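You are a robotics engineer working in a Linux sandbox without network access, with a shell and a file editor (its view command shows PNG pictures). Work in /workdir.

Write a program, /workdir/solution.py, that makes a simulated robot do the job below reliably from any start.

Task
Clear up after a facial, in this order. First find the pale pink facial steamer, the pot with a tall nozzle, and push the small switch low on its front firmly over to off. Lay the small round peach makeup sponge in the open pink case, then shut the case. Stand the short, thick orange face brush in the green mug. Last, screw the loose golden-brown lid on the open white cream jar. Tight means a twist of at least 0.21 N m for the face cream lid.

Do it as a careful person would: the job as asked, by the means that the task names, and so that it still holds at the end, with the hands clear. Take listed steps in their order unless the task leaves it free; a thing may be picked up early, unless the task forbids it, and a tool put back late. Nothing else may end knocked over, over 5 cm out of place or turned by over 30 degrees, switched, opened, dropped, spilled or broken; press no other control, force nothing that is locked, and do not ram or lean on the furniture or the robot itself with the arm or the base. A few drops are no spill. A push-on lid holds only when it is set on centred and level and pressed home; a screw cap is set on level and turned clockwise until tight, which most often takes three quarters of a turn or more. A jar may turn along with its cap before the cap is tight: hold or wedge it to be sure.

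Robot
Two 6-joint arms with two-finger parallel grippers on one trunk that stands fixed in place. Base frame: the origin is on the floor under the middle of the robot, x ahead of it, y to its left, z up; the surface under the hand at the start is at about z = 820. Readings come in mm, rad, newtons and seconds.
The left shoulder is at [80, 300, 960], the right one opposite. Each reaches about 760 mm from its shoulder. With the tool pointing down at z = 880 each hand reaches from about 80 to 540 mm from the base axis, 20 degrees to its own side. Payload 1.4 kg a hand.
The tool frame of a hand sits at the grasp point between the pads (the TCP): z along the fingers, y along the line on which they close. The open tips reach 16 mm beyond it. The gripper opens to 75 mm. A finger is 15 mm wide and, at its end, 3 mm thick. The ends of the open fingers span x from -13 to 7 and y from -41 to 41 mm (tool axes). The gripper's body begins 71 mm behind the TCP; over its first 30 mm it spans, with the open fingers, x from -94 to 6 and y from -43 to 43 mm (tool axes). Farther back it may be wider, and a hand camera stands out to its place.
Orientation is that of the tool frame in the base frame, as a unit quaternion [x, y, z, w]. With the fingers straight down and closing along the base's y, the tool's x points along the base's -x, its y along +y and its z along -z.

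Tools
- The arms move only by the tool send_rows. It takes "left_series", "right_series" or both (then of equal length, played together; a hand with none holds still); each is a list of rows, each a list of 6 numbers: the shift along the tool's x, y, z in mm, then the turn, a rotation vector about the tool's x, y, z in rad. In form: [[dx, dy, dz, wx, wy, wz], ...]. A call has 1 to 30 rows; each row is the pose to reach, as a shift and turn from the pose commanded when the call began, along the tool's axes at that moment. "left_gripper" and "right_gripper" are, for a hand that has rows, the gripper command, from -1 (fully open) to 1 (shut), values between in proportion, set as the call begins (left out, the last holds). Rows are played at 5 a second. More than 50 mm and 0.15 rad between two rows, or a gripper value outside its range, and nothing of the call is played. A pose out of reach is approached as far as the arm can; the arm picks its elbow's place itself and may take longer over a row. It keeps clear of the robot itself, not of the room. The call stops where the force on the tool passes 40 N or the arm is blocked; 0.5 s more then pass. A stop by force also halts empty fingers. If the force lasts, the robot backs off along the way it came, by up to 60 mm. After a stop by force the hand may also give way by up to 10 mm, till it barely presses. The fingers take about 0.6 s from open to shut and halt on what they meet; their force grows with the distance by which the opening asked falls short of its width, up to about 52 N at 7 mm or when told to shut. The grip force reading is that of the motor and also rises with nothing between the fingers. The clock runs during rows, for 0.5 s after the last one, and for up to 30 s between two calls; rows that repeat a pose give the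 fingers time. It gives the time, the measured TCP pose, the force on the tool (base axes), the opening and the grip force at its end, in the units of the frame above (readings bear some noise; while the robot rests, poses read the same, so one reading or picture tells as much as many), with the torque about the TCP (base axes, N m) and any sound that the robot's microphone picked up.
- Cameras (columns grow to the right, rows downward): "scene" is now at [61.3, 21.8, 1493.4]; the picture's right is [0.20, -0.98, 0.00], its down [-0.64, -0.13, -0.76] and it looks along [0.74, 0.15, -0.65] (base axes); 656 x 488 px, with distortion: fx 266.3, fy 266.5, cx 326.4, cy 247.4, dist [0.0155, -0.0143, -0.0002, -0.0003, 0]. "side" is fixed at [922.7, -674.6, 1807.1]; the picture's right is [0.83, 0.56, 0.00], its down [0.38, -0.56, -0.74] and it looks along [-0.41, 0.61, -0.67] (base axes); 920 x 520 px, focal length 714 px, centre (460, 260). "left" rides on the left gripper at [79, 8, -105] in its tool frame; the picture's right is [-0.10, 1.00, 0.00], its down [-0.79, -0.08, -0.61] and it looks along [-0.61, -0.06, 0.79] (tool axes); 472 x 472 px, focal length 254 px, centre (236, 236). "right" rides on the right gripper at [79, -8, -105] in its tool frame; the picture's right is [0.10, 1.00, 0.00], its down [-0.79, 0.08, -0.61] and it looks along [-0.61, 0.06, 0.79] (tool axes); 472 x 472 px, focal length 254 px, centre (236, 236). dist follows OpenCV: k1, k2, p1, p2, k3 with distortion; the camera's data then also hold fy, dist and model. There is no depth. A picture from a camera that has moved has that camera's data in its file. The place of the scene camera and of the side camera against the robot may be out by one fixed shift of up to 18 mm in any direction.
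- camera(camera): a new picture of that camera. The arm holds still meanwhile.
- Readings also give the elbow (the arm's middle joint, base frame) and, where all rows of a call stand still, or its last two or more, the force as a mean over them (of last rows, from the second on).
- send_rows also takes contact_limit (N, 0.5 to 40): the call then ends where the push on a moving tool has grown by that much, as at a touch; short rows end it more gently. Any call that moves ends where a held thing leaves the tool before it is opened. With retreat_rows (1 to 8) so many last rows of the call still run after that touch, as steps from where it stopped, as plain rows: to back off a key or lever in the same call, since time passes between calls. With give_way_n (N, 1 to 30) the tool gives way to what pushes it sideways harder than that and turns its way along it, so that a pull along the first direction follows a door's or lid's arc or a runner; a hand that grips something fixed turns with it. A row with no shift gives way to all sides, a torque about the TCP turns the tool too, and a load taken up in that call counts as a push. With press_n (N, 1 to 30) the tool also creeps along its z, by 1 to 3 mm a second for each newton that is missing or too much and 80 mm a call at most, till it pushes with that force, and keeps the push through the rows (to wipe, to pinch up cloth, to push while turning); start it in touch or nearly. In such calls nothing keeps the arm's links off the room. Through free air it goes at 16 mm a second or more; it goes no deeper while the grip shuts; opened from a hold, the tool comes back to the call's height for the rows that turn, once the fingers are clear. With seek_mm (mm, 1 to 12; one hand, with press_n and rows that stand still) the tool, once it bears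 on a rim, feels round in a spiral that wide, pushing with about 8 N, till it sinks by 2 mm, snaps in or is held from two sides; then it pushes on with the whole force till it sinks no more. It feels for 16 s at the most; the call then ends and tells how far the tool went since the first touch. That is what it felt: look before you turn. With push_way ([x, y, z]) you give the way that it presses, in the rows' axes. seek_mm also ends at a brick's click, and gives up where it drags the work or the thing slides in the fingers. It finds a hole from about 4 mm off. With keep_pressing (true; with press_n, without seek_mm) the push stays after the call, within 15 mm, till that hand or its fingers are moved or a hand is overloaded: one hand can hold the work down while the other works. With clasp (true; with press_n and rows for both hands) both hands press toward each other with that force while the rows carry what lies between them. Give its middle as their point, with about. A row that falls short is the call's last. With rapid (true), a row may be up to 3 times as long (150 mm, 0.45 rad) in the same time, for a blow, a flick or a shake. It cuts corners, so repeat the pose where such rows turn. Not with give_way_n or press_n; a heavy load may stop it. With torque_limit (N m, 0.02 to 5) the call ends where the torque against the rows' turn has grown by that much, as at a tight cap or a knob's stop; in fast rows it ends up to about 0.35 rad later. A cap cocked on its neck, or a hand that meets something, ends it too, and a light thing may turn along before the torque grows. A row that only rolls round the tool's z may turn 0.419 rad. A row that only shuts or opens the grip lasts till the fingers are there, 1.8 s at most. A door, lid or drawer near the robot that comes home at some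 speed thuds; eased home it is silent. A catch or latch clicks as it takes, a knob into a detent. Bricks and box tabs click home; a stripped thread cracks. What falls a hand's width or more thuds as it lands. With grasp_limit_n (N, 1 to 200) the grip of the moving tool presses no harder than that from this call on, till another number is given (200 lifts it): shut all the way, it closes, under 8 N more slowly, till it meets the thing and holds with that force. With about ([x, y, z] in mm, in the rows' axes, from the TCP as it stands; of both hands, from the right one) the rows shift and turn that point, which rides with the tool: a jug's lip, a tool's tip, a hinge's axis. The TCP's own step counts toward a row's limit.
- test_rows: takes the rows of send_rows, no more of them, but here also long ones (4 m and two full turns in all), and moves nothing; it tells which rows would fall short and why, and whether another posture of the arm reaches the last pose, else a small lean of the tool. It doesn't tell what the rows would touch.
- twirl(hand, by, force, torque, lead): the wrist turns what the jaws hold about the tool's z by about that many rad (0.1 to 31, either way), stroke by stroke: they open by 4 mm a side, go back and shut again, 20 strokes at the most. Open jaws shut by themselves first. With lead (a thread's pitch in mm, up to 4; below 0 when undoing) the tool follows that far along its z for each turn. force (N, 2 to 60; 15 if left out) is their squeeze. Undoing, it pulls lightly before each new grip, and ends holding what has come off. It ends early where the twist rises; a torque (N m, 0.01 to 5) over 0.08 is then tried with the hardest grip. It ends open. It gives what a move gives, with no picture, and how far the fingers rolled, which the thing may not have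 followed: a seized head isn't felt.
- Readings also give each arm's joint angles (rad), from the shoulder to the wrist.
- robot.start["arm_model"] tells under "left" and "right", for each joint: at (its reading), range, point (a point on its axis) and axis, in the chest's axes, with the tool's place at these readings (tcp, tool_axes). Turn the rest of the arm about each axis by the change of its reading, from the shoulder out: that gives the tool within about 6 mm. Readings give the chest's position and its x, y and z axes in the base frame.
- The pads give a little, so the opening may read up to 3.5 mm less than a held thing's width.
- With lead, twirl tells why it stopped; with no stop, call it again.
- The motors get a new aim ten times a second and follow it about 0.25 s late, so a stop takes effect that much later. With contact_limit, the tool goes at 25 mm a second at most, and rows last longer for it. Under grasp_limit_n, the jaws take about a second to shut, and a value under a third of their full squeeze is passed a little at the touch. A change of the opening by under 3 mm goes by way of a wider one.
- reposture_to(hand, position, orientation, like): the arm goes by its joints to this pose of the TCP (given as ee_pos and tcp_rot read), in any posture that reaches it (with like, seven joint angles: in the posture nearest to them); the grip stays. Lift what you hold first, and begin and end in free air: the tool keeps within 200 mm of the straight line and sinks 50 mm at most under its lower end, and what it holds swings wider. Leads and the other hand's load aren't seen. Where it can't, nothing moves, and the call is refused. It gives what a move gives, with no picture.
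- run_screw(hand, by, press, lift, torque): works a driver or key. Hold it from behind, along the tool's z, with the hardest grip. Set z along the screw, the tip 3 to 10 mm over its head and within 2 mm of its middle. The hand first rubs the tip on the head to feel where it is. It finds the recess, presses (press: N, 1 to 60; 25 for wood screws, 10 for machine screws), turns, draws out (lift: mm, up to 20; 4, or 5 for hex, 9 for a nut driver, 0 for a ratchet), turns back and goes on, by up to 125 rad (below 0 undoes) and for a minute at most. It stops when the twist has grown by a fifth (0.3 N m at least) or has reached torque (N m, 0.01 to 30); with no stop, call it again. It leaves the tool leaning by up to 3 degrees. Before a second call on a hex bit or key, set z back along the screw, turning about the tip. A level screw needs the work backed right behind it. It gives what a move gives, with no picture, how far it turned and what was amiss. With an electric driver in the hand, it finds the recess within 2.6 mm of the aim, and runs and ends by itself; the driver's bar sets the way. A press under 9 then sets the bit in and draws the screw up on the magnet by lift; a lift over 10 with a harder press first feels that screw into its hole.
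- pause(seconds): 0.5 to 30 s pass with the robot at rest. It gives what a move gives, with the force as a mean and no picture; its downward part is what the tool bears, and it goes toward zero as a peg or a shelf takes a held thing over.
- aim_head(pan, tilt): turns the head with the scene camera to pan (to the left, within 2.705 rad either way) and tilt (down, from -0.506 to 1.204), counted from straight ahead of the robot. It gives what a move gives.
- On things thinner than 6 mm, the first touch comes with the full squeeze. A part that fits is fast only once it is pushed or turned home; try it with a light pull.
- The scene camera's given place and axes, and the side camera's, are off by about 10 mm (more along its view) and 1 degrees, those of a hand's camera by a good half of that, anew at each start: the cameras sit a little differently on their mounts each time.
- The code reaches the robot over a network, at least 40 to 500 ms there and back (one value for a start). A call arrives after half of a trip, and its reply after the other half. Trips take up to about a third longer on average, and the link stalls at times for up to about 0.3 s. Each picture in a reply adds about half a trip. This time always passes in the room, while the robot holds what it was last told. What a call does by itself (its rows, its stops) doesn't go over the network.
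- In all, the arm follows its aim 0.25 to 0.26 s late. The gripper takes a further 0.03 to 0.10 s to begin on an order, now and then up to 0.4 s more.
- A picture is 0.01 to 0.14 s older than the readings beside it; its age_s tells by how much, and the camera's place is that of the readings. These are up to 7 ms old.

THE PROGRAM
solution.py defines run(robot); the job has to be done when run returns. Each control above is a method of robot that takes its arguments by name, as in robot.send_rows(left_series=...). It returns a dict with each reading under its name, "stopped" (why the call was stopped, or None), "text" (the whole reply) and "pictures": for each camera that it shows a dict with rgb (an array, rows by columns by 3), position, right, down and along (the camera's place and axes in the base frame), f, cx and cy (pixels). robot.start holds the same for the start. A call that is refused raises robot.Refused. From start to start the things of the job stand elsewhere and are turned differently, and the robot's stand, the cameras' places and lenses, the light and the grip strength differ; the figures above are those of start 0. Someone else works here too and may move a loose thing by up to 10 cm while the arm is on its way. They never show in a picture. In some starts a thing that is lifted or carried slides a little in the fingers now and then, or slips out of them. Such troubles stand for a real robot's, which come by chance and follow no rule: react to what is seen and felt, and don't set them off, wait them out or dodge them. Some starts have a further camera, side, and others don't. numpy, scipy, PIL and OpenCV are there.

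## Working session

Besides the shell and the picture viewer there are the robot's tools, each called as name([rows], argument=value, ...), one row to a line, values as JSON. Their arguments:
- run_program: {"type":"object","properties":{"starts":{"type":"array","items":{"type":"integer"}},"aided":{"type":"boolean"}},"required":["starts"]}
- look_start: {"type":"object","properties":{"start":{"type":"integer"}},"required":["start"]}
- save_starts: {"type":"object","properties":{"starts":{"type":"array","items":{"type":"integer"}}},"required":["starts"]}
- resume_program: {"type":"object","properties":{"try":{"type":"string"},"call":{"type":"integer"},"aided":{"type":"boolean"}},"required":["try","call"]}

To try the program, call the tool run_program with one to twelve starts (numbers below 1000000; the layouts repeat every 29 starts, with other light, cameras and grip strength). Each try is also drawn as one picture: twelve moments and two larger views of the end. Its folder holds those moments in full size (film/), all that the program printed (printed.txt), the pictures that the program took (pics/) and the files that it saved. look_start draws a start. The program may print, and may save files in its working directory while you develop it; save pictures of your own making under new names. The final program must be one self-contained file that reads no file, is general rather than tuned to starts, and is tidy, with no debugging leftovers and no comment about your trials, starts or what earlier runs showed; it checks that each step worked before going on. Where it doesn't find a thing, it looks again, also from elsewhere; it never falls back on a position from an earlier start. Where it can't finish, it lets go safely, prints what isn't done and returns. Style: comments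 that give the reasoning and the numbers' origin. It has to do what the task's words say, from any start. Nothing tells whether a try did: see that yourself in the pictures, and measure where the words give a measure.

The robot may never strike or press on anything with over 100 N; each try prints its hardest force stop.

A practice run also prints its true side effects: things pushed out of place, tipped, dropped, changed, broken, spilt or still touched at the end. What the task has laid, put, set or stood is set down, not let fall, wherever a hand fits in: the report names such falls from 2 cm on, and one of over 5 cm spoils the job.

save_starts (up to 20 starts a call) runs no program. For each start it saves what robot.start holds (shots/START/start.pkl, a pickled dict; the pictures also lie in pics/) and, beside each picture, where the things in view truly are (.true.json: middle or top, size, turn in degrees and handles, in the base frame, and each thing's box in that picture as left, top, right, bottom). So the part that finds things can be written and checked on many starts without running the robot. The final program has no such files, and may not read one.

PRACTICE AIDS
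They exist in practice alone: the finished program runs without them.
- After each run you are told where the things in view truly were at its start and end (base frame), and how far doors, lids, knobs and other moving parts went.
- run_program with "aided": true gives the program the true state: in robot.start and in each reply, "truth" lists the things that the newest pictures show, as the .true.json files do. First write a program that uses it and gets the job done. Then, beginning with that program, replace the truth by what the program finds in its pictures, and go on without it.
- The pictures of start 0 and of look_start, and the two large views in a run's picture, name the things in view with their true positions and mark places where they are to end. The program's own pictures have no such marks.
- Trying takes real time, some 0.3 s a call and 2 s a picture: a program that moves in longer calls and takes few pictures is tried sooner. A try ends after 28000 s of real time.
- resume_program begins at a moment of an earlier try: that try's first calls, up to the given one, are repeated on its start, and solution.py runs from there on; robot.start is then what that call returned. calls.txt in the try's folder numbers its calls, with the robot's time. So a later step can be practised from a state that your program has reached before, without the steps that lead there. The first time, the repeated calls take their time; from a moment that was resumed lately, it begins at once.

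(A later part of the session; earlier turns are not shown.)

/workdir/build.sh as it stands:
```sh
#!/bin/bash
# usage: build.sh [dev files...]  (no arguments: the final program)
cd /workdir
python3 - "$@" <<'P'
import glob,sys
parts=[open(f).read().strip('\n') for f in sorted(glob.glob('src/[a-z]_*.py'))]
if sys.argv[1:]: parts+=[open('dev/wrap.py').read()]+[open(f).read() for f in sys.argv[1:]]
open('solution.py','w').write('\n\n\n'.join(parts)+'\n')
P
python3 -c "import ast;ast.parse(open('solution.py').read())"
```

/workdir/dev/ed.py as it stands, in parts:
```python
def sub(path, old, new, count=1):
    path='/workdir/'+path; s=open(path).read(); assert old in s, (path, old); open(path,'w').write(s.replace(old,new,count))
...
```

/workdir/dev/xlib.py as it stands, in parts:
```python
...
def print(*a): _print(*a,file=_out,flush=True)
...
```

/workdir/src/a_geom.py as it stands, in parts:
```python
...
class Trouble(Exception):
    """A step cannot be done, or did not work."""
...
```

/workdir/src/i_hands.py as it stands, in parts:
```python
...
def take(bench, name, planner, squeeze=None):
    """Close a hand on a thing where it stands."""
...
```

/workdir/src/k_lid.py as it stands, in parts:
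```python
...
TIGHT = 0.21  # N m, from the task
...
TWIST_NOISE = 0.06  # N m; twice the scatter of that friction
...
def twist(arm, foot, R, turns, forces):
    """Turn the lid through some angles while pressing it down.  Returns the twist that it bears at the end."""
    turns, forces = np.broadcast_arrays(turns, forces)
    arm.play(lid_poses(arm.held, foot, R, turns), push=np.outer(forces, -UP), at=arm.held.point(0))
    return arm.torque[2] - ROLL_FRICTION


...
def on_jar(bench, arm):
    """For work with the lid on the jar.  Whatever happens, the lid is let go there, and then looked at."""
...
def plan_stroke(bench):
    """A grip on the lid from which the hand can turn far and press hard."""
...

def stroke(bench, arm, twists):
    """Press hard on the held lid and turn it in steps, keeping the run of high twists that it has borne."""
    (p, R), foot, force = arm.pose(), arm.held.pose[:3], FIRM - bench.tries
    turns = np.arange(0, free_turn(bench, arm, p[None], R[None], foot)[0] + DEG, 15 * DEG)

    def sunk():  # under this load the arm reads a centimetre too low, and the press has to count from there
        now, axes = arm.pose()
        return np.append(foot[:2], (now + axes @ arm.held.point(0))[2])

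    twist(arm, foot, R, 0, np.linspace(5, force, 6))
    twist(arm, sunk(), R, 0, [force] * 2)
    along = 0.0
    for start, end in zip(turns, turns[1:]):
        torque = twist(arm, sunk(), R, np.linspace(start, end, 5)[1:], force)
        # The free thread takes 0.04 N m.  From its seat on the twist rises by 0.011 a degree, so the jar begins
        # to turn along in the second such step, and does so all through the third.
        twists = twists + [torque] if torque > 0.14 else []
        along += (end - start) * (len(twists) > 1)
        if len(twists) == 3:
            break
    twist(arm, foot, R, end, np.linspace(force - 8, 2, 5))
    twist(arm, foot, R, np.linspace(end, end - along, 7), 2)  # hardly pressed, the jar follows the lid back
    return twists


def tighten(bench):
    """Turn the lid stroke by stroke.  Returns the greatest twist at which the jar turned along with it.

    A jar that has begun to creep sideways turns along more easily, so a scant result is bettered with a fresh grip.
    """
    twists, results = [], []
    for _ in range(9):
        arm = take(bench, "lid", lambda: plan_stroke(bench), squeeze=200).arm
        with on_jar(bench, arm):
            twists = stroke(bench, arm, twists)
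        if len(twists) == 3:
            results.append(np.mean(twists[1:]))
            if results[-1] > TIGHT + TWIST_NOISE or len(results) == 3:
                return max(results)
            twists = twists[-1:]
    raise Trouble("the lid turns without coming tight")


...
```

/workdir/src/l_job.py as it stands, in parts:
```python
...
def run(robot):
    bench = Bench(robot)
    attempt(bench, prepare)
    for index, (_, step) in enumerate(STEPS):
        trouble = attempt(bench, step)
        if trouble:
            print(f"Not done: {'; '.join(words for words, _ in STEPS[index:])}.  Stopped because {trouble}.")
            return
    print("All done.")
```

```bash
cd /workdir && cat src/f_arm.py src/i_hands.py; cat dev/wrap.py dev/full.py
```

```text
# -------------------------------------------------------------------------------------------------------- arms

# An arm's errors: each joint's fixed offset, each joint's play, the give of three joints under the arm's weight,
# a shift of the whole arm, and the shift and turn of the camera on its mount.  Their spreads add up to what the
# brief gives: 2 to 6 degrees at the fingertips, and 5 mm and half a degree for the camera.
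OFFSET, PLAY, GIVE, SHIFT, MOUNT = slice(0, 6), slice(6, 12), slice(12, 15), slice(15, 18), slice(18, 24)
PLAY_SPREAD = np.array([0.1, 0.1, 0.1, 0.2, 0.25, 0.3]) * DEG
ARM_SPREAD = np.concatenate([np.array([1, 1, 1, 2, 2, 2]) * DEG, PLAY_SPREAD, [0.5 * DEG] * 3, [2] * 3, [5] * 3,
                             [0.5 * DEG] * 3])
# Each joint is a spring to its aim, with dry friction that grows with its load.  The springs (N m a radian) were
# measured by pressing on the counter, the lead that an aim needs to move its joint by small steps to and fro.
STIFFNESS = np.array([80.0, 80, 80, 10, 10, 10])
STICTION, LOAD_STICTION = np.array([0.14, 0.07, 0.1, 0.1, 0.18, 0.18]) * DEG, np.array([0.45, 0.18, 0.28]) * DEG
BLOCKED = np.array([12.7, 12.7, 12.7, 2.1, 2.1, 2.1])  # N m; at a tenth more the robot ends a call as blocked
RINGING = 20 * DEG  # with a straighter elbow the hand swings by up to 25 mm, and the readings do not show it
TIP = np.array([0.0, 0.0, 16.0])  # the fingertips in the tool frame, from the brief


class Arm:
    """One arm.  Its callers speak of true poses; readings and commands are converted here."""

    def __init__(self, robot, side, belief):
        self.robot, self.side, self.belief = robot, side, belief
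        self.chain = Chain(robot.start["arm_model"][side], np.array(robot.start["chest position"]))
        self.heard, self.sag, self.surveyed, self.adrift = "", np.zeros(6), set(), False
        self.read(robot.start)
        position, axes = camera_pose(robot.start["pictures"][side])
        self.mount = self.reading[1].T @ (position - self.reading[0]), self.reading[1].T @ axes
        self.aim, self.q_at_picture, self.tips_seen, self.tints, self.held = self.q, self.q, 0, [], None
        belief.put(side, np.zeros(len(ARM_SPREAD)), ARM_SPREAD)

    def read(self, reply):
        self.reading = (np.array(reply[self.side + "_ee_pos"], float),
                        Rotation.from_quat(reply[self.side + "_tcp_rot"]).as_matrix())
        self.q = self.chain.solve(*self.reading)
        self.width, self.joints = reply[self.side + "_width"], reply[self.side + "_joint angles"]
        self.torque = np.array(reply[self.side + "_ft_torque"])
        self.heard += str(reply.get("heard") or "")

    @staticmethod
    def levers(q):
        """How hard the arm's weight bears on the shoulder, the elbow and the wrist's pitch."""
        upper, fore, hand = math.cos(q[1]), math.cos(q[1] - q[2]), math.sin(q[1] - q[2] - q[3])
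        return np.array([upper + 0.6 * fore + 0.3 * hand, fore + 0.5 * hand, hand])

    def bias(self, q, errors):
        """True joint angles less read ones."""
        return errors[OFFSET] + errors[PLAY] + np.pad(errors[GIVE] * self.levers(q), (1, 2))

    def friction(self, q):
        return STICTION + np.pad(LOAD_STICTION * abs(self.levers(q)), (1, 2))

    def angles(self):
        return self.q + self.bias(self.q, self.belief[self.side])

    def pose(self, errors=None):
        errors = self.belief[self.side] if errors is None else errors
        p, R = self.chain.pose(self.q + self.bias(self.q, errors))
        return p + errors[SHIFT], R

    def mounted(self, errors):
        return self.mount[0] + errors[MOUNT][:3], rot(errors[MOUNT][3:]) @ self.mount[1]

    def eye(self, errors, pose=None):
        (p, R), (position, axes) = pose or self.pose(errors), self.mounted(errors)
        return p + R @ position, R @ axes

    def view(self, reply=None):
        """A picture from the hand's camera.  The first ones with open jaws also tell how the camera is mounted."""
        view = View((reply or self.robot.camera(camera=self.side))["pictures"][self.side])
        keep = np.ones(len(ARM_SPREAD))
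        keep[PLAY] = np.exp(-0.1 - abs(self.q - self.q_at_picture) / 0.3)  # play changes as a joint travels
        self.belief.fade(self.side, keep, ARM_SPREAD * np.sqrt(1 - keep ** 2))
        self.q_at_picture = self.q
        if self.tips_seen < 3 and self.width > 70:
            tips = [fingertip(view, self.mounted(self.belief[self.side]), self.width, side) for side in (-1, 1)]
            if all(tip is not None for tip in tips):
                model = [finger(self.width, side)[2] for side in (-1, 1)]
                self.belief.measure(self.side, lambda e: (view.project(model, self.mounted(e)) - tips).ravel() / 0.8)
                self.tips_seen += 1
        errors = self.belief[self.side]
        for outline in (finger(self.width, -1), finger(self.width, 1), PALM):
            paint(view.blind, view.project(outline, self.mounted(errors)))
        view.blind, view.eye = grown(view.blind, 4 if self.tips_seen else 15), self.eye(errors)
        view.balance(self.tints)
        return view

    def margins(self, p, R):
        """How far true poses keep the elbow from ringing, and the joints from their stops."""
        q = self.chain.solve(p, R) - self.bias(self.q, self.belief[self.side])
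        return q[..., 2] - RINGING, self.chain.slack(q)

    def reaches(self, p, R):
        bend, slack = self.margins(p, R)
        return (bend > 0) & (slack > 2 * DEG)

    def play(self, poses, width=None, push=None, at=TIP):
        """Move through true poses, a row each.

        Each joint's aim leads by its friction.  With `push` it leads also by as much as bends the joint's spring
        till the tool's point `at` exerts that force (one vector, or one for each row).
        """
        errors, aims = self.belief[self.side], []
        goals = [self.chain.solve(p - errors[SHIFT], R) for p, R in poses]
        goals = [q - self.bias(q, errors) for q in goals]
        if push is None:
            last, lead = self.q, np.clip((self.aim - self.q - self.sag) / self.friction(self.q), -1, 1)
        else:
            last, lead = goals[0], np.zeros(6)
        for goal, force in zip(goals, np.broadcast_to(0.0 if push is None else push, (len(goals), 3))):
            moves = abs(goal - last) > 0.06 * DEG
            last, lead = np.where(moves, goal, last), np.where(moves, np.sign(goal - last), lead)
            torques = self.chain.torques(goal, at, force)
            torques /= max(1, (abs(torques) / BLOCKED).max())
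            aims.append(goal + self.sag * (push is None) + lead * self.friction(goal) + torques / STIFFNESS)
        self.send(aims + aims[-1:] * 2, width)  # two rows at rest let the arm catch up before it is read
        if push is None:  # what friction does not explain is sag, and the next move makes it good
            gap, band = self.aim - self.q, self.friction(self.q)
            self.sag = np.clip(np.clip(0.7 * self.sag, gap - band, gap + band), -0.8 * DEG, 0.8 * DEG)

    def send(self, aims, width=None, **options):
        """Send joint aims as rows, which count from the last aim."""
        if width is not None:
            options[self.side + "_gripper"] = float(np.clip(1 - width / 37.5, -1, 1))
        rows = [self.aim]
        for aim in np.clip(aims, *(self.chain.limits + [0.5 * DEG, -0.5 * DEG]).T):
            p, R = self.chain.pose(np.linspace(rows[-1], aim, 9))
            count = math.ceil(max(8 * strides(p, R, 44, 0.13).max(), 1))  # a row may have 50 mm and 0.15 rad
            rows += list(np.linspace(rows[-1], aim, count + 1)[1:])
        for first in range(0, len(rows) - 1, 24):  # 24 rows turn by under half a turn
            p, R = self.chain.pose(rows[first:first + 25])
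            series = np.hstack([(p[1:] - p[0]) @ R[0], rotvec(R[0].T @ R[1:])]).tolist()
            reply = self.robot.send_rows(**{self.side + "_series": series}, **options)
            self.read(reply)
            mishap = reply["stopped"] or ("out of reach" in reply["text"] and "the hand could not get there")
            self.aim, self.adrift = (self.q, True) if mishap else (rows[first + len(series)], self.adrift)
            if self.held and (self.width < self.held.least or "left the tool" in str(mishap)):
                name, self.held = self.held.name, None
                raise Lost(name)
            if mishap:
                raise Trouble(mishap)

    def rebase(self):
        """After a stop the aim that rows count from is only roughly known; a move to a given pose makes it exact."""
        if self.adrift:
            p, R = self.chain.pose(self.aim)
            self.read(self.robot.reposture_to(hand=self.side, position=p.tolist(), like=self.joints,
                                              orientation=Rotation.from_matrix(R).as_quat().tolist()))
            self.adrift = False

    def line(self, p, R=None, step=20.0, **options):
        self.play(between(self.pose(), (p, self.pose()[1] if R is None else R), step), **options)

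    def shift(self, by, **options):
        self.line(self.pose()[0] + by, **options)

    def settle(self, p, R, tolerance=1.0, step=12.0):
        """Go straight to a pose and correct till the readings agree; friction leaves a move 2 to 8 mm short."""
        for tries in range(5):
            self.line(p, R, step)
            now, axes = self.pose()
            if norm(now - p) < tolerance and norm(rotvec(axes @ R.T)) < tolerance * DEG:
                break
            if tries and norm(now - p) > 12:
                raise Trouble("the hand met something")

    def jaws(self, width, **options):
        self.send([self.aim] * 4, width, **options)

    def follow(self, corners, pace=1.0, **options):
        """Move through joint angles, starting and ending gently, at up to three quarters of what a row allows."""
        q = polyline(corners, 0.01)
        p, R = self.chain.pose(q)
        rows = np.append(0, np.cumsum(strides(p, R, 36, 0.11))) / pace
        count = math.ceil(rows[-1]) + 3
        speed = np.minimum(1, np.minimum(np.arange(count) + 1, count - np.arange(count)) / 3)
        picked = np.minimum(np.searchsorted(rows, np.cumsum(speed) / speed.sum() * rows[-1]), len(q) - 1)
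        self.play(list(zip(p[picked] + self.belief[self.side][SHIFT], R[picked])), **options)


def strides(p, R, length, angle):
    """The steps between successive poses, in units of a length or an angle, whichever gives more."""
    return np.maximum(norm(np.diff(p, axis=0)) / length, norm(rotvec(R[1:] @ R[:-1].transpose(0, 2, 1))) / angle)


def between(start, end, step):
    """Evenly spaced poses from one (left out) to another."""
    (p0, R0), (p, R) = start, end
    turn = rotvec(R @ R0.T)
    count = math.ceil(max(norm(p - p0) / step, norm(turn) / 0.1, 1))
    return [(p0 + t * (p - p0), rot(t * turn) @ R0) for t in np.arange(1, count + 1) / count]


def polyline(corners, step):
    legs = [np.linspace(a, b, math.ceil(abs(b - a).max() / step) + 1, endpoint=False)
            for a, b in zip(corners, corners[1:])]
    return np.vstack(legs + [corners[-1]])
# ------------------------------------------------------------------------------------- approaching and carrying

# Where a thing is best left for a new grip: in easy reach of both hands, or of the left one in all its postures.
BETWEEN_ARMS, BEFORE_LEFT_ARM = np.array([400.0, 0.0]), np.array([420.0, 220.0])


def anchor(bench, arm, name, R):
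    """What a contact with a thing hangs on: that thing's place, less the place of what is in the hand."""
    return middle(name, bench[name]) - (R @ arm.held.point(0) if arm.held else 0)


def aimed(bench, plan, name):
    """A plan's contact point, kept with its thing as the pictures correct that thing's place."""
    return plan.p + anchor(bench, plan.arm, name, plan.R) - plan.spot


def approach(bench, name, planner, width=None, stops=(1.0, 0.45)):
    """Bring a hand up to a thing by stages, looking at each, and plan anew if the thing has been moved.

    A first close look corrects a place by up to 15 mm and a second by up to 6; more than that means a shove.
    """
    for _ in range(6):
        plan = planner()
        if plan.cost == np.inf:
            raise Trouble(f"there is no way to get a hand at the {name}")
        if name not in plan.arm.surveyed:
            bench.survey(plan.arm, name)
            continue
        arm, angles, axis = plan.arm, bench[name][5:], plan.arm.held and plan.arm.held.axis()
        plan.spot = anchor(bench, arm, name, plan.R)
        bench.travel(arm, plan.p + plan.out, plan.R, width)
        for stage, share in enumerate(stops):
            if stage:
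                arm.settle(aimed(bench, plan, name) + share * plan.out, plan.R, 2.0)
            before = aimed(bench, plan, name)
            if name not in bench.look(arm, name):
                arm.line(plan.p + plan.out, plan.R)
                bench.look(bench.inspect(middle(name, bench[name])), name)
                if name not in bench.seen:
                    raise Lost(name)
                break
            turned = name == "case" and abs(bench[name][5:] - angles).max() > 6 * DEG
            swung = arm.held and norm(arm.held.axis() - axis) > 7 * DEG
            if norm(aimed(bench, plan, name) - before) > (6 if stage else 15) or turned or swung:
                arm.line(plan.p + plan.out, plan.R)
                bench.look(arm, name)  # someone may still have been pushing it
                break
        else:
            return plan
    raise Trouble(f"the {name} does not keep still")


def plan_pick(bench, name, choices, follow_up):
    """The best grip on a thing among some orientations, counting what `follow_up` says it costs to put it down."""
    hold, pose = HOLDS[name], bench[name]
    (R, lean, tilt), axis = choices, attitude(pose)[:, 2]
    usable, heights, pad = np.arange(len(R)), [hold.height], hold.pad
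    if lying(pose):  # a fallen brush is taken across its length, by its head or its belly
        usable, heights, pad = np.flatnonzero(abs(R[:, :, 1] @ axis) < 0.1), [hold.height, 27], [0, 0, 9]
    k, height = grid(usable, heights)
    R, lean, tilt = R[k], lean[k], tilt[k]
    p = pose[:3] + np.outer(height, axis) - R @ pad + np.outer(25 * abs(tilt), UP)  # the lower finger needs room
    out = 60 * unit(UP * 0.5 - R[:, :, 2])
    # No finger may go into the case, or its wall would be pinched along with the thing.
    obstacles = [replace(solid, wall=0) for solid in bench.obstacles(name)]
    # Grips that hold the thing alike differ only in how easy they are to reach.
    alike = np.column_stack([np.sign(R[:, :, 0] @ axis) * lying(pose), lean, tilt, height])
    plans = [plan_contact(arm, p[k], R[k], out[k], 0.3 * (arm in bench.parked) + 5 * abs(tilt[k]), hold.width,
                          obstacles, least=3, ample=20, floor=TABLE - 18)
             for arm in bench.arms for k in ((alike == kind).all(1) for kind in np.unique(alike, axis=0))]
    total, k = cheapest(np.array([plan.cost for plan in plans]), batch=1, extra=lambda ks: [
        follow_up(bench, plans[k].arm, Grip(name, pose, (plans[k].p, plans[k].R))).cost for k in ks])
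    plans[k].cost = total
    return plans[k]


def take(bench, name, planner, squeeze=None):
    """Close a hand on a thing where it stands."""
    hold = HOLDS[name]
    plan = approach(bench, name, planner, hold.width)
    arm = plan.arm
    arm.settle(aimed(bench, plan, name) + 0.15 * plan.out, plan.R, 1.5)
    arm.settle(aimed(bench, plan, name), plan.R)
    try:
        arm.jaws(0, grasp_limit_n=squeeze or hold.squeeze)
        if not hold.least < arm.width < hold.most:
            raise Lost(name)
    except Trouble:
        arm.jaws(hold.width)
        raise
    pose, (p, R) = bench[name], arm.pose()
    pose[:3] -= R[:, 1] * ((place([0, 0, hold.height], pose) - p) @ R[:, 1])  # the jaws centre it
    arm.held = Grip(name, pose, (p, R))
    bench.known.remove(name)
    return plan


def release(arm, width, way):
    """Open the jaws and draw the hand off.  Returns where the thing was left."""
    grip, (p, R), arm.held = arm.held, arm.pose(), None
    arm.jaws(width)
    arm.shift(way, step=8)
    return p + R @ grip.point(0)


def uprights(grip, R, allowed):
    """Of some tool axes, those that hold a thing within an angle of upright or nearly; the latter are righted."""
    axis = R @ grip.axis()
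    tilt = np.arccos(np.clip(axis[:, 2], -1, 1))
    excess = np.maximum(tilt - allowed, 0)
    keep = excess < 6 * DEG
    return (rot(unit(np.cross(axis, UP)) * excess[:, None]) @ R)[keep], (tilt - excess)[keep]


def plan_set_down(bench, arm, grip, wish):
    """The free place on the counter nearest to a wish where a held thing can be left, much as it was found."""
    spots = np.column_stack(grid(bench.front() + np.arange(90, 300, 30), np.arange(-180, 400, 30), [TABLE + 15]))
    obstacles, down = bench.obstacles(grip.name), lying(grip.pose)
    room = np.min([solid.distance(spots) for solid in obstacles] + [np.full(len(spots), 200)], axis=0)
    cost = norm(spots[:, :2] - wish[:2]) / 100 + cramped(room - 35 * down, 50, 130)
    righting = np.cross(attitude(grip.pose)[:, 2], UP) * (not down)  # it may have swung in the fingers
    R = about_z(np.arange(0, 360, 15) * DEG) @ rot(righting) @ grip.frame[1]
    k, j = grid(np.argsort(cost)[:12], np.arange(len(R)))
    p = spots[k] - R[j] @ grip.point(HEIGHT[grip.name] / 2)
    p[:, 2] = TABLE - (grip.cloud()[:, :3] @ R[0, 2]).min()
    # The wrist can best right a lying brush that lies across the arm's way, its head 20 degrees back toward it.
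    away = (R[j] @ grip.axis() * unit(spots[k] - arm.chain.foot)).sum(1)
    cost = cost[k] + 8 * down * abs(away + 0.33)
    return plan_contact(arm, p, R[j], 50 * unit(UP - R[j][:, :, 2]), cost, OPEN, obstacles, 3, 20, TABLE - 18)


def set_down(bench, arm, wish):
    name, plan = arm.held.name, plan_set_down(bench, arm, arm.held, wish)
    if plan.cost == np.inf:
        raise Trouble(f"there is no place to set the {name} down")
    bench.travel(arm, plan.p + plan.out, plan.R)
    arm.line(plan.p + 0.15 * plan.out, plan.R, 12)
    arm.line(plan.p - 2 * UP, plan.R, 4)
    bench.enter(name, standing(*release(arm, HOLDS[name].width, plan.out)[:2]))
    if name not in bench.look(arm, name):
        bench.known.remove(name)


def pick(bench, name, choices, follow_up):
    plan = take(bench, name, lambda: plan_pick(bench, name, choices, follow_up))
    plan.arm.shift(0.4 * plan.out + 5 * UP, step=8)
    return plan.arm


def fetch(bench, name, choices, follow_up, via=BEFORE_LEFT_ARM, dearest=np.inf):
    """Pick a thing up.  If no grip suits both its place and its goal, it is first set down in a handier place."""
    if plan_pick(bench, name, choices, follow_up).cost >= dearest:
        any_way = orientations(np.arange(-40, 56, 5), np.arange(-16, 17, 8), 6)
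        set_down(bench, pick(bench, name, any_way, lambda *args: plan_set_down(*args, via)), via)
        bench.need(name)
    return pick(bench, name, choices, follow_up)

# ==== development wrapper
import pickle, time as _time, traceback
np.set_printoptions(suppress=True, precision=1, linewidth=220)
_out = open('out.txt', 'w')
def note(*a): print(*[str(x).replace('\n', ' | ') for x in a], file=_out, flush=True)
class _Log:
    def __init__(s, robot):
        s.r = robot; s.items = [('start', {}, robot.start)]; s.start = robot.start; s.Refused = robot.Refused; s.n = 0
    def __getattr__(s, name):
        f = getattr(s.r, name)
        def g(**k):
            out = f(**k); s.n += 1; s.items.append((name, k, out))
            extra = {a: b for a, b in out.items() if 'sound' in a or 'heard' in a or 'reach' in a or 'short' in a}
            if out.get('stopped') or extra: note(f'#{s.n}', name, 'STOPPED', out.get('stopped'), extra)
            return out
        return g
_looks = []
_read = Arm.read
def _read2(self, reply): _read(self, reply); self.force = np.array(reply[self.side + "_wrist_force"])
Arm.read = _read2
_absorb, _learn, _find, _look = Belief.absorb, Bench.learn, find, Bench.look
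_found = []
def find(view, name, *a, **k):
    s = _find(view, name, *a, **k)
    if s: s.sup0 = s.support
    _found.append((name, s, view.eye)); return s
def _learn2(self, view, camera, eye_of, wanted, lost):
    before = {n: self[n] for n in self.known}
    seen = _learn(self, view, camera, eye_of, wanted, lost)
    _looks.append(dict(n=self.robot.n, tints=sum([a.tints[:-1] for a in self.arms if a.side == camera], []), camera=camera, eye=view.eye, blind=np.packbits(view.blind), found=[(n, s and s.pose, s and (s.overlap, s.sup0), e, s and s.pixels[s.weight > .3]) for n, s, e in _found], belief={n: self[n] for n in self.known}))
    txt = ' '.join(f"{n}:{s.overlap:.2f}/{s.sup0:.2f}" + (f"/{norm(self[n][:3] - before[n][:3]):.1f}" if n in before else '') if s else f"{n}:-" for n, s, e in _found); _found.clear()
    note(f'#{self.robot.n} look', camera, wanted if camera != 'scene' else '', txt)
    for a in self.arms:
        if a.held and a.side == camera: note('    held', a.held.point(HOLDS[a.held.name].height), np.degrees(np.arcsin(a.held.axis()[:2])), 'w', a.width)
    return seen
Bench.learn = _learn2
def _absorb2(self, camera, eye_of, sightings, sure):
    before = {s.name: (self[s.name].copy(), self.spread(s.name)[:2].max()) for s in sightings}
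    m = _absorb(self, camera, eye_of, sightings, sure)
    if len(m) < len(sightings): note('    DROPPED', [s.name for s in sightings if s not in m])
    far = [n for n, (p, sp) in before.items() if norm(self[n][:2] - p[:2]) > max(12, 3 * sp)]
    if far: note('    MOVED', far)
    return m
Belief.absorb = _absorb2
_travel = Bench.travel
def _travel2(self, arm, p, R, width=None):
    note(f'#{self.robot.n} travel', arm.side, p, 'q', np.degrees(arm.chain.solve(p, R)).round(), 'lean', round(math.degrees(math.acos(-R[2, 2])))); return _travel(self, arm, p, R, width)
Bench.travel = _travel2
_settle = Arm.settle
def _settle2(self, p, R, *a, **k):
    n = self.robot.n; r = _settle(self, p, R, *a, **k); q, A = self.pose()
    note(f'#{self.robot.n} settle {self.robot.n - n}x', p, 'err', q - p, np.degrees(rotvec(A @ R.T)), 'F', self.force); return r
Arm.settle = _settle2
def truth_of(robot, *names):
    for nm, k, r in robot.items[::-1]:
        if 'truth' in r:
            T = {t['name']: t for t in r['truth'] if 'centre' in t}
            return [(T[k]['centre'], T[k].get('yaw'), T[k].get('tilt')) if k in T else None for k in names]
_play = Arm.play
def _play2(self, poses, width=None, push=None, at=TIP):
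    _play(self, poses, width, push, at)
    if push is not None and not self.held:
        T = [t for nm, k, r in self.robot.items[-1:] for t in r.get('truth', []) if t['name'] == 'steamer switch']
        note(f'#{self.robot.n} push', np.reshape(push, (-1, 3))[-1], 'lag', self.pose()[0] - poses[-1][0], 'tip', self.pose()[0] + self.pose()[1] @ TIP, T and (T[0]['pivot'], T[0]['now']))
    if self.held and self.held.name == 'lid' and len(poses) and (push is not None or (self.pose()[0] + self.pose()[1] @ self.held.point(0))[2] < TABLE + 49):
        p, R = self.pose(); T = truth_of(self.robot, 'face cream lid', 'face cream jar'); r = self.robot.items[-1][2]
        note(f'#{self.robot.n} lid', None if push is None else -np.ravel(push)[-1], p + R @ self.held.point(0), 'F', np.array(r.get(self.side + '_mean force', self.force)), 'Tz', self.torque[2], 'w', self.width, 'gap', np.degrees(self.aim - self.q).round(2).tolist(), T and [t and (*map(int, t[0]), int(t[1]), t[2]) for t in T], T and all(T) and round((T[0][1] - T[1][1]) % 360))
Arm.play = _play2
_attempt, _back_off = attempt, back_off
def attempt(bench, step):
    note('=====', step.__name__, f'#{bench.robot.n}'); return _attempt(bench, step)
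def back_off(bench, trouble):
    note('!!!!!', f'#{bench.robot.n}', repr(trouble), [f.name for f in traceback.extract_tb(trouble.__traceback__)][1:]); print('!', bench.robot.n, str(trouble)[:50]); return _back_off(bench, trouble)
def _noted(f):
    def g(*a, **k):
        r = f(*a, **k); note('   ', f.__name__, '->', r); return r
    return g
tighten, sponge_inside, brush_inside = map(_noted, (tighten, sponge_inside, brush_inside))
def _wrap(main):
    def run(robot):
        robot = _Log(robot)
        try: main(robot)
        except Exception: note(traceback.format_exc()[-900:]); print(traceback.format_exc()[-200:])
        finally:
            note('cpu', _time.process_time())
            pickle.dump((robot.items, _looks), open('log.pkl', 'wb'))
    return run
run = _wrap(run)
```

```bash
cd /workdir && cp -r src /tmp/src_v042 && grep -n "twist" src/h_bench.py src/g_room.py && cat dev/ed.py && python3 - <<'EOF'
import sys; sys.path.insert(0,'dev')
from ed import sub
sub('src/k_lid.py','''def stroke(bench, arm, twists):
    """Press hard on the held lid and turn it in steps, keeping the run of high twists that it has borne."""''','''def stroke(bench, arm):
    """Press hard on the held lid and turn it in steps, adding to the run of high twists that it has borne."""''')
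sub('src/k_lid.py','''    along = 0.0
    for start, end in zip(turns, turns[1:]):
        torque = twist(arm, sunk(), R, np.linspace(start, end, 5)[1:], force)
        # The free thread takes 0.04 N m.  From its seat on the twist rises by 0.011 a degree, so the jar begins
        # to turn along in the second such step, and does so all through the third.
        twists = twists + [torque] if torque > 0.14 else []
        along += (end - start) * (len(twists) > 1)
        if len(twists) == 3:
            break
''','''    along, enough = 0.0, max(len(bench.twists) + 2, 3)
    for start, end in zip(turns, turns[1:]):
        torque = twist(arm, sunk(), R, np.linspace(start, end, 5)[1:], force)
        # The free thread reads up to 0.08 N m.  Over its last 27 degrees the twist rises by 0.011 a degree,
        # so from the third high step on it is the jar that turns.
        bench.twists = bench.twists + [torque] if torque > 0.09 or len(bench.twists) > 2 else []
        along += (end - start) * (len(bench.twists) > 2)
        if len(bench.twists) == enough:
            break
''')
sub('src/k_lid.py','''  # hardly pressed, the jar follows the lid back
    return twists
''','''  # hardly pressed, the jar follows the lid back
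''')
sub('src/k_lid.py','''    """Turn the lid stroke by stroke.  Returns the greatest twist at which the jar turned along with it.

    A jar that has begun to creep sideways turns along more easily, so a scant result is bettered with a fresh grip.
    """
    twists, results = [], []
    for _ in range(9):
        arm = take(bench, "lid", lambda: plan_stroke(bench), squeeze=200).arm
        with on_jar(bench, arm):
            twists = stroke(bench, arm, twists)
        if len(twists) == 3:
            results.append(np.mean(twists[1:]))
            if results[-1] > TIGHT + TWIST_NOISE or len(results) == 3:
                return max(results)
            twists = twists[-1:]
    raise Trouble("the lid turns without coming tight")
''','''    """Turn the lid stroke by stroke.  Returns the greatest twist that it bore through two steps in a row.

    A jar that has begun to creep sideways turns along early, with the lid only just tight.  So two more steps are
    always made with a fresh grip, and another two if the twist is still scant.
    """
    most = max(len(bench.twists), 3) + 4
    for _ in range(9):
        arm = take(bench, "lid", lambda: plan_stroke(bench), squeeze=200).arm
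        with on_jar(bench, arm):
            stroke(bench, arm)
        if len(bench.twists) >= 5:
            borne = np.convolve(bench.twists, [0.5, 0.5], "valid").max()
            if borne > TIGHT + TWIST_NOISE or len(bench.twists) >= most:
                return borne
    raise Trouble("the lid turns without coming tight")
''')
sub('src/l_job.py','''    print("All done.")''','''    print(f"All done.  The lid bore a twist of {bench.twist:.2f} N m.")''')
EOF
sed -n 1,40p src/h_bench.py
```

```text
src/h_bench.py:57:        self.tries, self.front, self.homes, self.twist = 0, None, {}, 0.0
def sub(path, old, new, count=1):
    path='/workdir/'+path; s=open(path).read(); assert old in s, (path, old); open(path,'w').write(s.replace(old,new,count))
def cut(path, a, b, new):
    path='/workdir/'+path; s=open(path).read(); i=s.index(a); j=s.index(b,i) if b else len(s); open(path,'w').write(s[:i]+new+s[j:])
# ------------------------------------------------------------------------------------------- the place of work

OPEN = 75.0
SCENE_SPREAD = np.array([10, 10, 14, 1.2 * DEG, 1.2 * DEG, 1.2 * DEG])  # from the brief
HELD_FREEDOM = np.array([6, 6, 6, 0.06, 0.06, 0.06, 0.001])  # how far a thing may slide and swing in the fingers
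Hold = namedtuple("Hold", "height pad width squeeze least most")
THINGS = ("switch", "sponge", "case", "brush", "mug", "lid", "jar")
# For each thing that is carried: the height on it at which it is gripped, the point of the pads (tool x, y, z)
# that is put there, the jaws' opening on the way in, their squeeze, and the openings that mean a hold.
# At 3 N the sponge squashes to about 40 mm; the brush's head is 21 mm thick, its belly 31; the lid is 60 across.
HOLDS = {
    "sponge": Hold(15.0, [0, 0, 7], 72, 3, 12, 56),
    "brush": Hold(98.0, [-4, 0, 2], 50, 25, 10, 33),
    "lid": Hold(7.0, [-1, 0, 11.5], OPEN, 35, 53, 63),
}


class Grip:
    """A thing in the hand.  Its pose is kept as if the hand were still at `frame`, where it took the thing."""

    def __init__(self, name, pose, frame):
        self.name, self.pose, self.frame, self.least = name, pose, frame, HOLDS[name].least

    def in_tool(self, points):
        return (points - self.frame[0]) @ self.frame[1]

    def point(self, height):
        return self.in_tool(place([0, 0, height], self.pose))

    def axis(self):
        return attitude(self.pose)[:, 2] @ self.frame[1]

    def refit(self, pose, eye):
        """Take a new fit.  The squashed sponge fools it in size and tilt, so for that only a sideways slide counts."""
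        if self.name == "sponge":
            was = middle("sponge", self.pose)
            slid, ray = middle("sponge", pose) - was, unit(was - eye)
            slid -= ray * (slid @ ray)
            pose = self.pose + np.append(slid * (norm(slid) > 3), np.zeros(4))
        self.pose = pose
```

```bash
cd /workdir && sed -n 44,62p src/h_bench.py
```

```text
        return np.column_stack([points, np.zeros(len(points))])


class Bench:
    """The two arms and what is known of the things."""

    def __init__(self, robot):
        self.robot, self.belief = robot, Belief()
        self.arms = [Arm(robot, side, self.belief) for side in ("left", "right")]
        self.belief.put("scene", np.zeros(6), SCENE_SPREAD)
        self.known = set()  # things that stand on the counter by themselves, at a place that is known
        self.put_away, self.parked = set(), set()
        self.view, self.seen = None, set()  # the last picture, and what was found in it
        self.tries, self.front, self.homes, self.twist = 0, None, {}, 0.0

    def __getitem__(self, name):
        return self.belief[name]

    def obstacles(self, *but):
```

```bash
cd /workdir && python3 - <<'EOF'
import sys; sys.path.insert(0,'dev')
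from ed import sub
sub('src/h_bench.py','''        self.tries, self.front, self.homes, self.twist = 0, None, {}, 0.0
''','''        self.tries, self.front, self.homes = 0, None, {}
        self.twists, self.twist = [], 0.0  # the lid's high twists step by step, and the one that it was left at
''')
EOF
./build.sh && python3 dev/lint.py && ./build.sh dev/full.py
```

```text
1937 lines
1491     # A picture checks the ear: a fit that starts from the right state stays within 3 degrees of it.
1707     # The way in starts so far up and out that the camera sees the whole jar past the lid's near edge.
```

run_program(starts=[246,247,248,249,250,251,252,253,255,256,257,258], aided=true)

```text
start 246: the program ran to its end; ended at 432 s after 225 calls; force stops 0; side effects: none; picture: runs/043_start246/film.png
truly, at the start (base frame, mm): steamer switch middle [676.0, 165.0, 836.0], turned to 9.0 degrees (shut -9.0, open 9.0); makeup sponge middle [560.0, 30.0, 834.0]; travel soap case top [406.0, -160.0, 823.0], turned -37.0 degrees; travel soap case lid middle [430.0, -127.0, 892.0], turned to 100.0 degrees (shut 0.0, open 140.0); silicone face brush middle [473.0, 354.0, 879.0], turned 38.0 degrees; mint mug top [402.0, 469.0, 824.0], turned -172.0 degrees; face cream jar middle [561.0, 149.0, 843.0], turned 126.0 degrees; electric toothbrush middle [369.0, -380.0, 840.0], turned -90.0 degrees; mouthwash bottle middle [400.0, -450.0, 904.0], turned -90.0 degrees; travel soap case middle [406.0, -160.0, 838.0], turned -37.0 degrees; mouthwash cap middle [400.0, -450.0, 982.0], turned -90.0 degrees; tooth mug middle [387.0, 467.0, 869.0], turned -172.0 degrees; electric toothbrush middle [379.0, -495.0, 840.0], turned -90.0 degrees; nail polish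 cap middle [600.0, -200.0, 858.0], turned -90.0 degrees; nail polish bottle middle [600.0, -200.0, 837.0], turned -90.0 degrees; face cream lid middle [420.0, 90.0, 826.0], turned -90.0 degrees
truly, at the end (base frame, mm): steamer switch middle [676.0, 165.0, 836.0], turned to -9.0 degrees (shut -9.0, open 9.0); makeup sponge middle [405.0, -165.0, 838.0]; travel soap case top [406.0, -164.0, 823.0], turned -37.0 degrees; travel soap case lid middle [406.0, -165.0, 859.0], turned to -0.0 degrees (shut 0.0, open 140.0); silicone face brush middle [401.0, 469.0, 883.0], turned 48.0 degrees; face cream jar middle [558.0, 151.0, 843.0], turned 126.0 degrees; face cream lid middle [558.0, 151.0, 864.0], turned 130.0 degrees; facial steamer middle [764.0, 160.0, 927.0], turned -90.0 degrees; comb middle [715.0, 310.0, 822.0], turned -82.0 degrees; folded glasses middle [600.0, 420.0, 841.0], turned -85.0 degrees; UV start key middle [792.0, 305.0, 865.0], slid to -0.0 (shut 0.0, open 3.0); steamer nozzle middle [806.0, 160.0, 1056.0], turned to -0.0 degrees (shut 0.0, open 45.0); gel nail tip middle [690.0, -107.0, 849.0], turned -90.0 degrees; gel nail tip middle [690.0, -126.0, 849.0], turned -90.0 degrees; gel nail tip middle [690.0, -145.0, 849.0], turned -90.0 degrees; left bench drawer middle [510.0, 396.0, 669.0], slid to 0.0 (shut 0.0, open 400.0)
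truly, parts that move: steamer switch turns from -9 (shut) to 9 (open) degrees: 9 at the start, -9 to 9 on the way, -9 at the end; travel soap case lid turns from 0 (shut) to 140 (open) degrees: 100 at the start, -0 to 100 on the way, -0 at the end; hand soap pump slides from 0 (shut) to 12 (open) mm: -0 at the start, -0 to -0 on the way, -0 at the end; left bench drawer slides from 0 (shut) to 400 (open) mm: 0 at the start, 0 to 0 on the way, 0 at the end; UV start key slides from 0 (shut) to 3 (open) mm: -0 at the start, -0 to -0 on the way, -0 at the end; steamer nozzle turns from 0 (shut) to 45 (open) degrees: -0 at the start, -0 to -0 on the way, -0 at the end; middle bench drawer slides from 0 (shut) to 400 (open) mm: 0 at the start, 0 to 0 on the way, 0 at the end; UV steriliser lid turns from 0 (shut) to 100 (open) degrees: -0 at the start, -0 to -0 on the way, -0 at the end
! 39 the sponge is not where it was expected
All done.  The lid bore a twist of 0.32 N m.

start 247: the program ran to its end; ended at 385 s after 207 calls; force stops 0; side effects: none; picture: runs/043_start247/film.png
truly, at the start (base frame, mm): steamer switch middle [726.0, 215.0, 836.0], turned to 9.0 degrees (shut -9.0, open 9.0); makeup sponge middle [610.0, 80.0, 834.0]; travel soap case top [445.0, -91.0, 823.0], turned -79.0 degrees; travel soap case lid middle [485.0, -83.0, 892.0], turned to 100.0 degrees (shut 0.0, open 140.0); silicone face brush middle [429.0, 401.0, 879.0], turned 69.0 degrees; face cream jar middle [613.0, 222.0, 843.0], turned 106.0 degrees; electric toothbrush middle [419.0, -330.0, 840.0], turned -90.0 degrees; mouthwash bottle middle [450.0, -400.0, 904.0], turned -90.0 degrees; mouthwash cap middle [450.0, -400.0, 982.0], turned -90.0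 degrees; electric toothbrush middle [429.0, -445.0, 840.0], turned -90.0 degrees; face cream lid middle [470.0, 140.0, 826.0], turned -90.0 degrees; travel soap case middle [445.0, -91.0, 838.0], turned -79.0 degrees; hand soap bottle middle [520.0, -500.0, 886.0], turned -90.0 degrees; hand soap pump middle [509.0, -500.0, 975.0], slid to -0.0 (shut 0.0, open 12.0); tooth mug middle [450.0, 570.0, 869.0], turned 94.0 degrees; nail polish cap middle [650.0, -150.0, 858.0], turned -90.0 degrees
truly, at the end (base frame, mm): steamer switch middle [726.0, 215.0, 836.0], turned to -9.0 degrees (shut -9.0, open 9.0); makeup sponge middle [446.0, -89.0, 838.0]; travel soap case top [443.0, -91.0, 823.0], turned -79.0 degrees; travel soap case lid middle [443.0, -91.0, 859.0], turned to 0.0 degrees (shut 0.0, open 140.0); silicone face brush middle [449.0, 554.0, 883.0], turned 98.0 degrees; face cream jar middle [612.0, 222.0, 843.0], turned 91.0 degrees; face cream lid middle [612.0, 222.0, 864.0], turned 126.0 degrees; comb middle [765.0, 360.0, 822.0], turned -82.0 degrees; facial steamer middle [814.0, 210.0, 927.0], turned -90.0 degrees; folded glasses middle [650.0, 470.0, 841.0], turned -85.0 degrees; UV start key middle [842.0, 355.0, 865.0], slid to -0.0 (shut 0.0, open 3.0); steamer nozzle middle [856.0, 210.0, 1056.0], turned to -0.0 degrees (shut 0.0, open 45.0); gel nail tip middle [740.0, -57.0, 849.0], turned -90.0 degrees; left bench drawer middle [560.0, 446.0, 669.0], slid to 0.0 (shut 0.0, open 400.0); gel nail tip middle [740.0, -76.0, 849.0], turned -90.0 degrees; gel nail tip middle [740.0, -95.0, 849.0], turned -90.0 degrees
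truly, parts that move: steamer switch turns from -9 (shut) to 9 (open) degrees: 9 at the start, -9 to 9 on the way, -9 at the end; travel soap case lid turns from 0 (shut) to 140 (open) degrees: 100 at the start, 0 to 100 on the way, 0 at the end; hand soap pump slides from 0 (shut) to 12 (open) mm: -0 at the start, -0 to -0 on the way, -0 at the end; left bench drawer slides from 0 (shut) to 400 (open) mm: 0 at the start, 0 to 0 on the way, 0 at the end; steamer nozzle turns from 0 (shut) to 45 (open) degrees: -0 at the start, -0 to -0 on the way, -0 at the end; UV start key slides from 0 (shut) to 3 (open) mm: -0 at the start, -0 to -0 on the way, -0 at the end; middle bench drawer slides from 0 (shut) to 400 (open) mm: 0 at the start, 0 to 0 on the way, 0 at the end; ultrasonic start key slides from 0 (shut) to 3 (open) mm: -0 at the start, -0 to -0 on the way, -0 at the end
All done.  The lid bore a twist of 0.32 N m.

start 248: the program ran to its end; ended at 403 s after 184 calls; force stops 0; side effects: none; picture: runs/043_start248/film.png
truly, at the start (base frame, mm): steamer switch middle [726.0, 165.0, 836.0], turned to 9.0 degrees (shut -9.0, open 9.0); makeup sponge middle [610.0, 30.0, 834.0]; travel soap case top [544.0, -143.0, 823.0], turned -39.0 degrees; travel soap case lid middle [570.0, -111.0, 892.0], turned to 100.0 degrees (shut 0.0, open 140.0); silicone face brush middle [526.0, 281.0, 879.0], turned 25.0 degrees; mint mug top [518.0, 470.0, 824.0], turned -61.0 degrees; face cream jar middle [402.0, 223.0, 843.0], turned 107.0 degrees; electric toothbrush middle [419.0, -380.0, 840.0], turned -90.0 degrees; mouthwash bottle middle [450.0, -450.0, 904.0], turned -90.0 degrees; mouthwash cap middle [450.0, -450.0, 982.0],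 turned -90.0 degrees; tooth mug middle [526.0, 456.0, 869.0], turned -61.0 degrees; electric toothbrush middle [429.0, -495.0, 840.0], turned -90.0 degrees; travel soap case middle [544.0, -143.0, 838.0], turned -39.0 degrees; face cream lid middle [470.0, 90.0, 826.0], turned -90.0 degrees; folded glasses middle [650.0, 420.0, 841.0], turned -85.0 degrees; nail polish cap middle [650.0, -200.0, 858.0], turned -90.0 degrees
truly, at the end (base frame, mm): steamer switch middle [726.0, 165.0, 836.0], turned to -9.0 degrees (shut -9.0, open 9.0); makeup sponge middle [544.0, -144.0, 838.0]; travel soap case top [542.0, -145.0, 823.0], turned -39.0 degrees; travel soap case lid middle [542.0, -145.0, 859.0], turned to -0.0 degrees (shut 0.0, open 140.0); silicone face brush middle [519.0, 470.0, 883.0], turned 55.0 degrees; mint mug top [518.0, 470.0, 824.0], turned -61.0 degrees; face cream jar middle [397.0, 215.0, 843.0], turned 102.0 degrees; face cream lid middle [397.0, 215.0, 864.0], turned 104.0 degrees; tooth mug middle [526.0, 456.0, 869.0], turned -61.0 degrees; folded glasses middle [650.0, 420.0, 841.0], turned -85.0 degrees; left bench drawer middle [560.0, 396.0, 669.0], slid to 0.0 (shut 0.0, open 400.0); comb middle [765.0, 310.0, 822.0], turned -82.0 degrees; travel soap case middle [542.0, -145.0, 838.0], turned -39.0 degrees; mouthwash cap middle [450.0, -450.0, 982.0], turned -90.0 degrees; mouthwash bottle middle [450.0, -450.0, 904.0], turned -90.0 degrees; jade bangle middle [755.0, 440.0, 825.0], turned -90.0 degrees
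truly, parts that move: steamer switch turns from -9 (shut) to 9 (open) degrees: 9 at the start, -9 to 9 on the way, -9 at the end; travel soap case lid turns from 0 (shut) to 140 (open) degrees: 100 at the start, 0 to 100 on the way, -0 at the end; left bench drawer slides from 0 (shut) to 400 (open) mm: 0 at the start, 0 to 0 on the way, 0 at the end; middle bench drawer slides from 0 (shut) to 400 (open) mm: 0 at the start, 0 to 0 on the way, 0 at the end; steamer nozzle turns from 0 (shut) to 45 (open) degrees: -0 at the start, -0 to -0 on the way, -0 at the end; UV start key slides from 0 (shut) to 3 (open) mm: -0 at the start, -0 to -0 on the way, -0 at the end; ultrasonic start key slides from 0 (shut) to 3 (open) mm: -0 at the start, -0 to -0 on the way, -0 at the end
All done.  The lid bore a twist of 0.37 N m.

start 249: the program ran to its end; ended at 355 s after 205 calls; force stops 0; side effects: none; picture: runs/043_start249/film.png
truly, at the start (base frame, mm): steamer switch middle [726.0, 165.0, 836.0], turned to 9.0 degrees (shut -9.0, open 9.0); makeup sponge middle [610.0, 30.0, 834.0]; travel soap case top [427.0, -85.0, 823.0], turned -81.0 degrees; travel soap case lid middle [467.0, -79.0, 892.0], turned to 100.0 degrees (shut 0.0, open 140.0); silicone face brush middle [421.0, 385.0, 879.0], turned -37.0 degrees; mint mug top [433.0, 535.0, 824.0], turned 43.0 degrees; face cream jar middle [564.0, 126.0, 843.0], turned -99.0 degrees; electric toothbrush middle [419.0, -380.0, 840.0], turned -90.0 degrees; mouthwash bottle middle [450.0, -450.0, 904.0], turned -90.0 degrees; mouthwash cap middle [450.0, -450.0, 982.0], turned -90.0 degrees; electric toothbrush middle [429.0, -495.0, 840.0], turned -90.0 degrees; travel soap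 case middle [427.0, -85.0, 838.0], turned -81.0 degrees; face cream lid middle [470.0, 90.0, 826.0], turned -90.0 degrees; tooth mug middle [444.0, 546.0, 869.0], turned 43.0 degrees; nail polish cap middle [650.0, -200.0, 858.0], turned -90.0 degrees; nail polish bottle middle [650.0, -200.0, 837.0], turned -90.0 degrees
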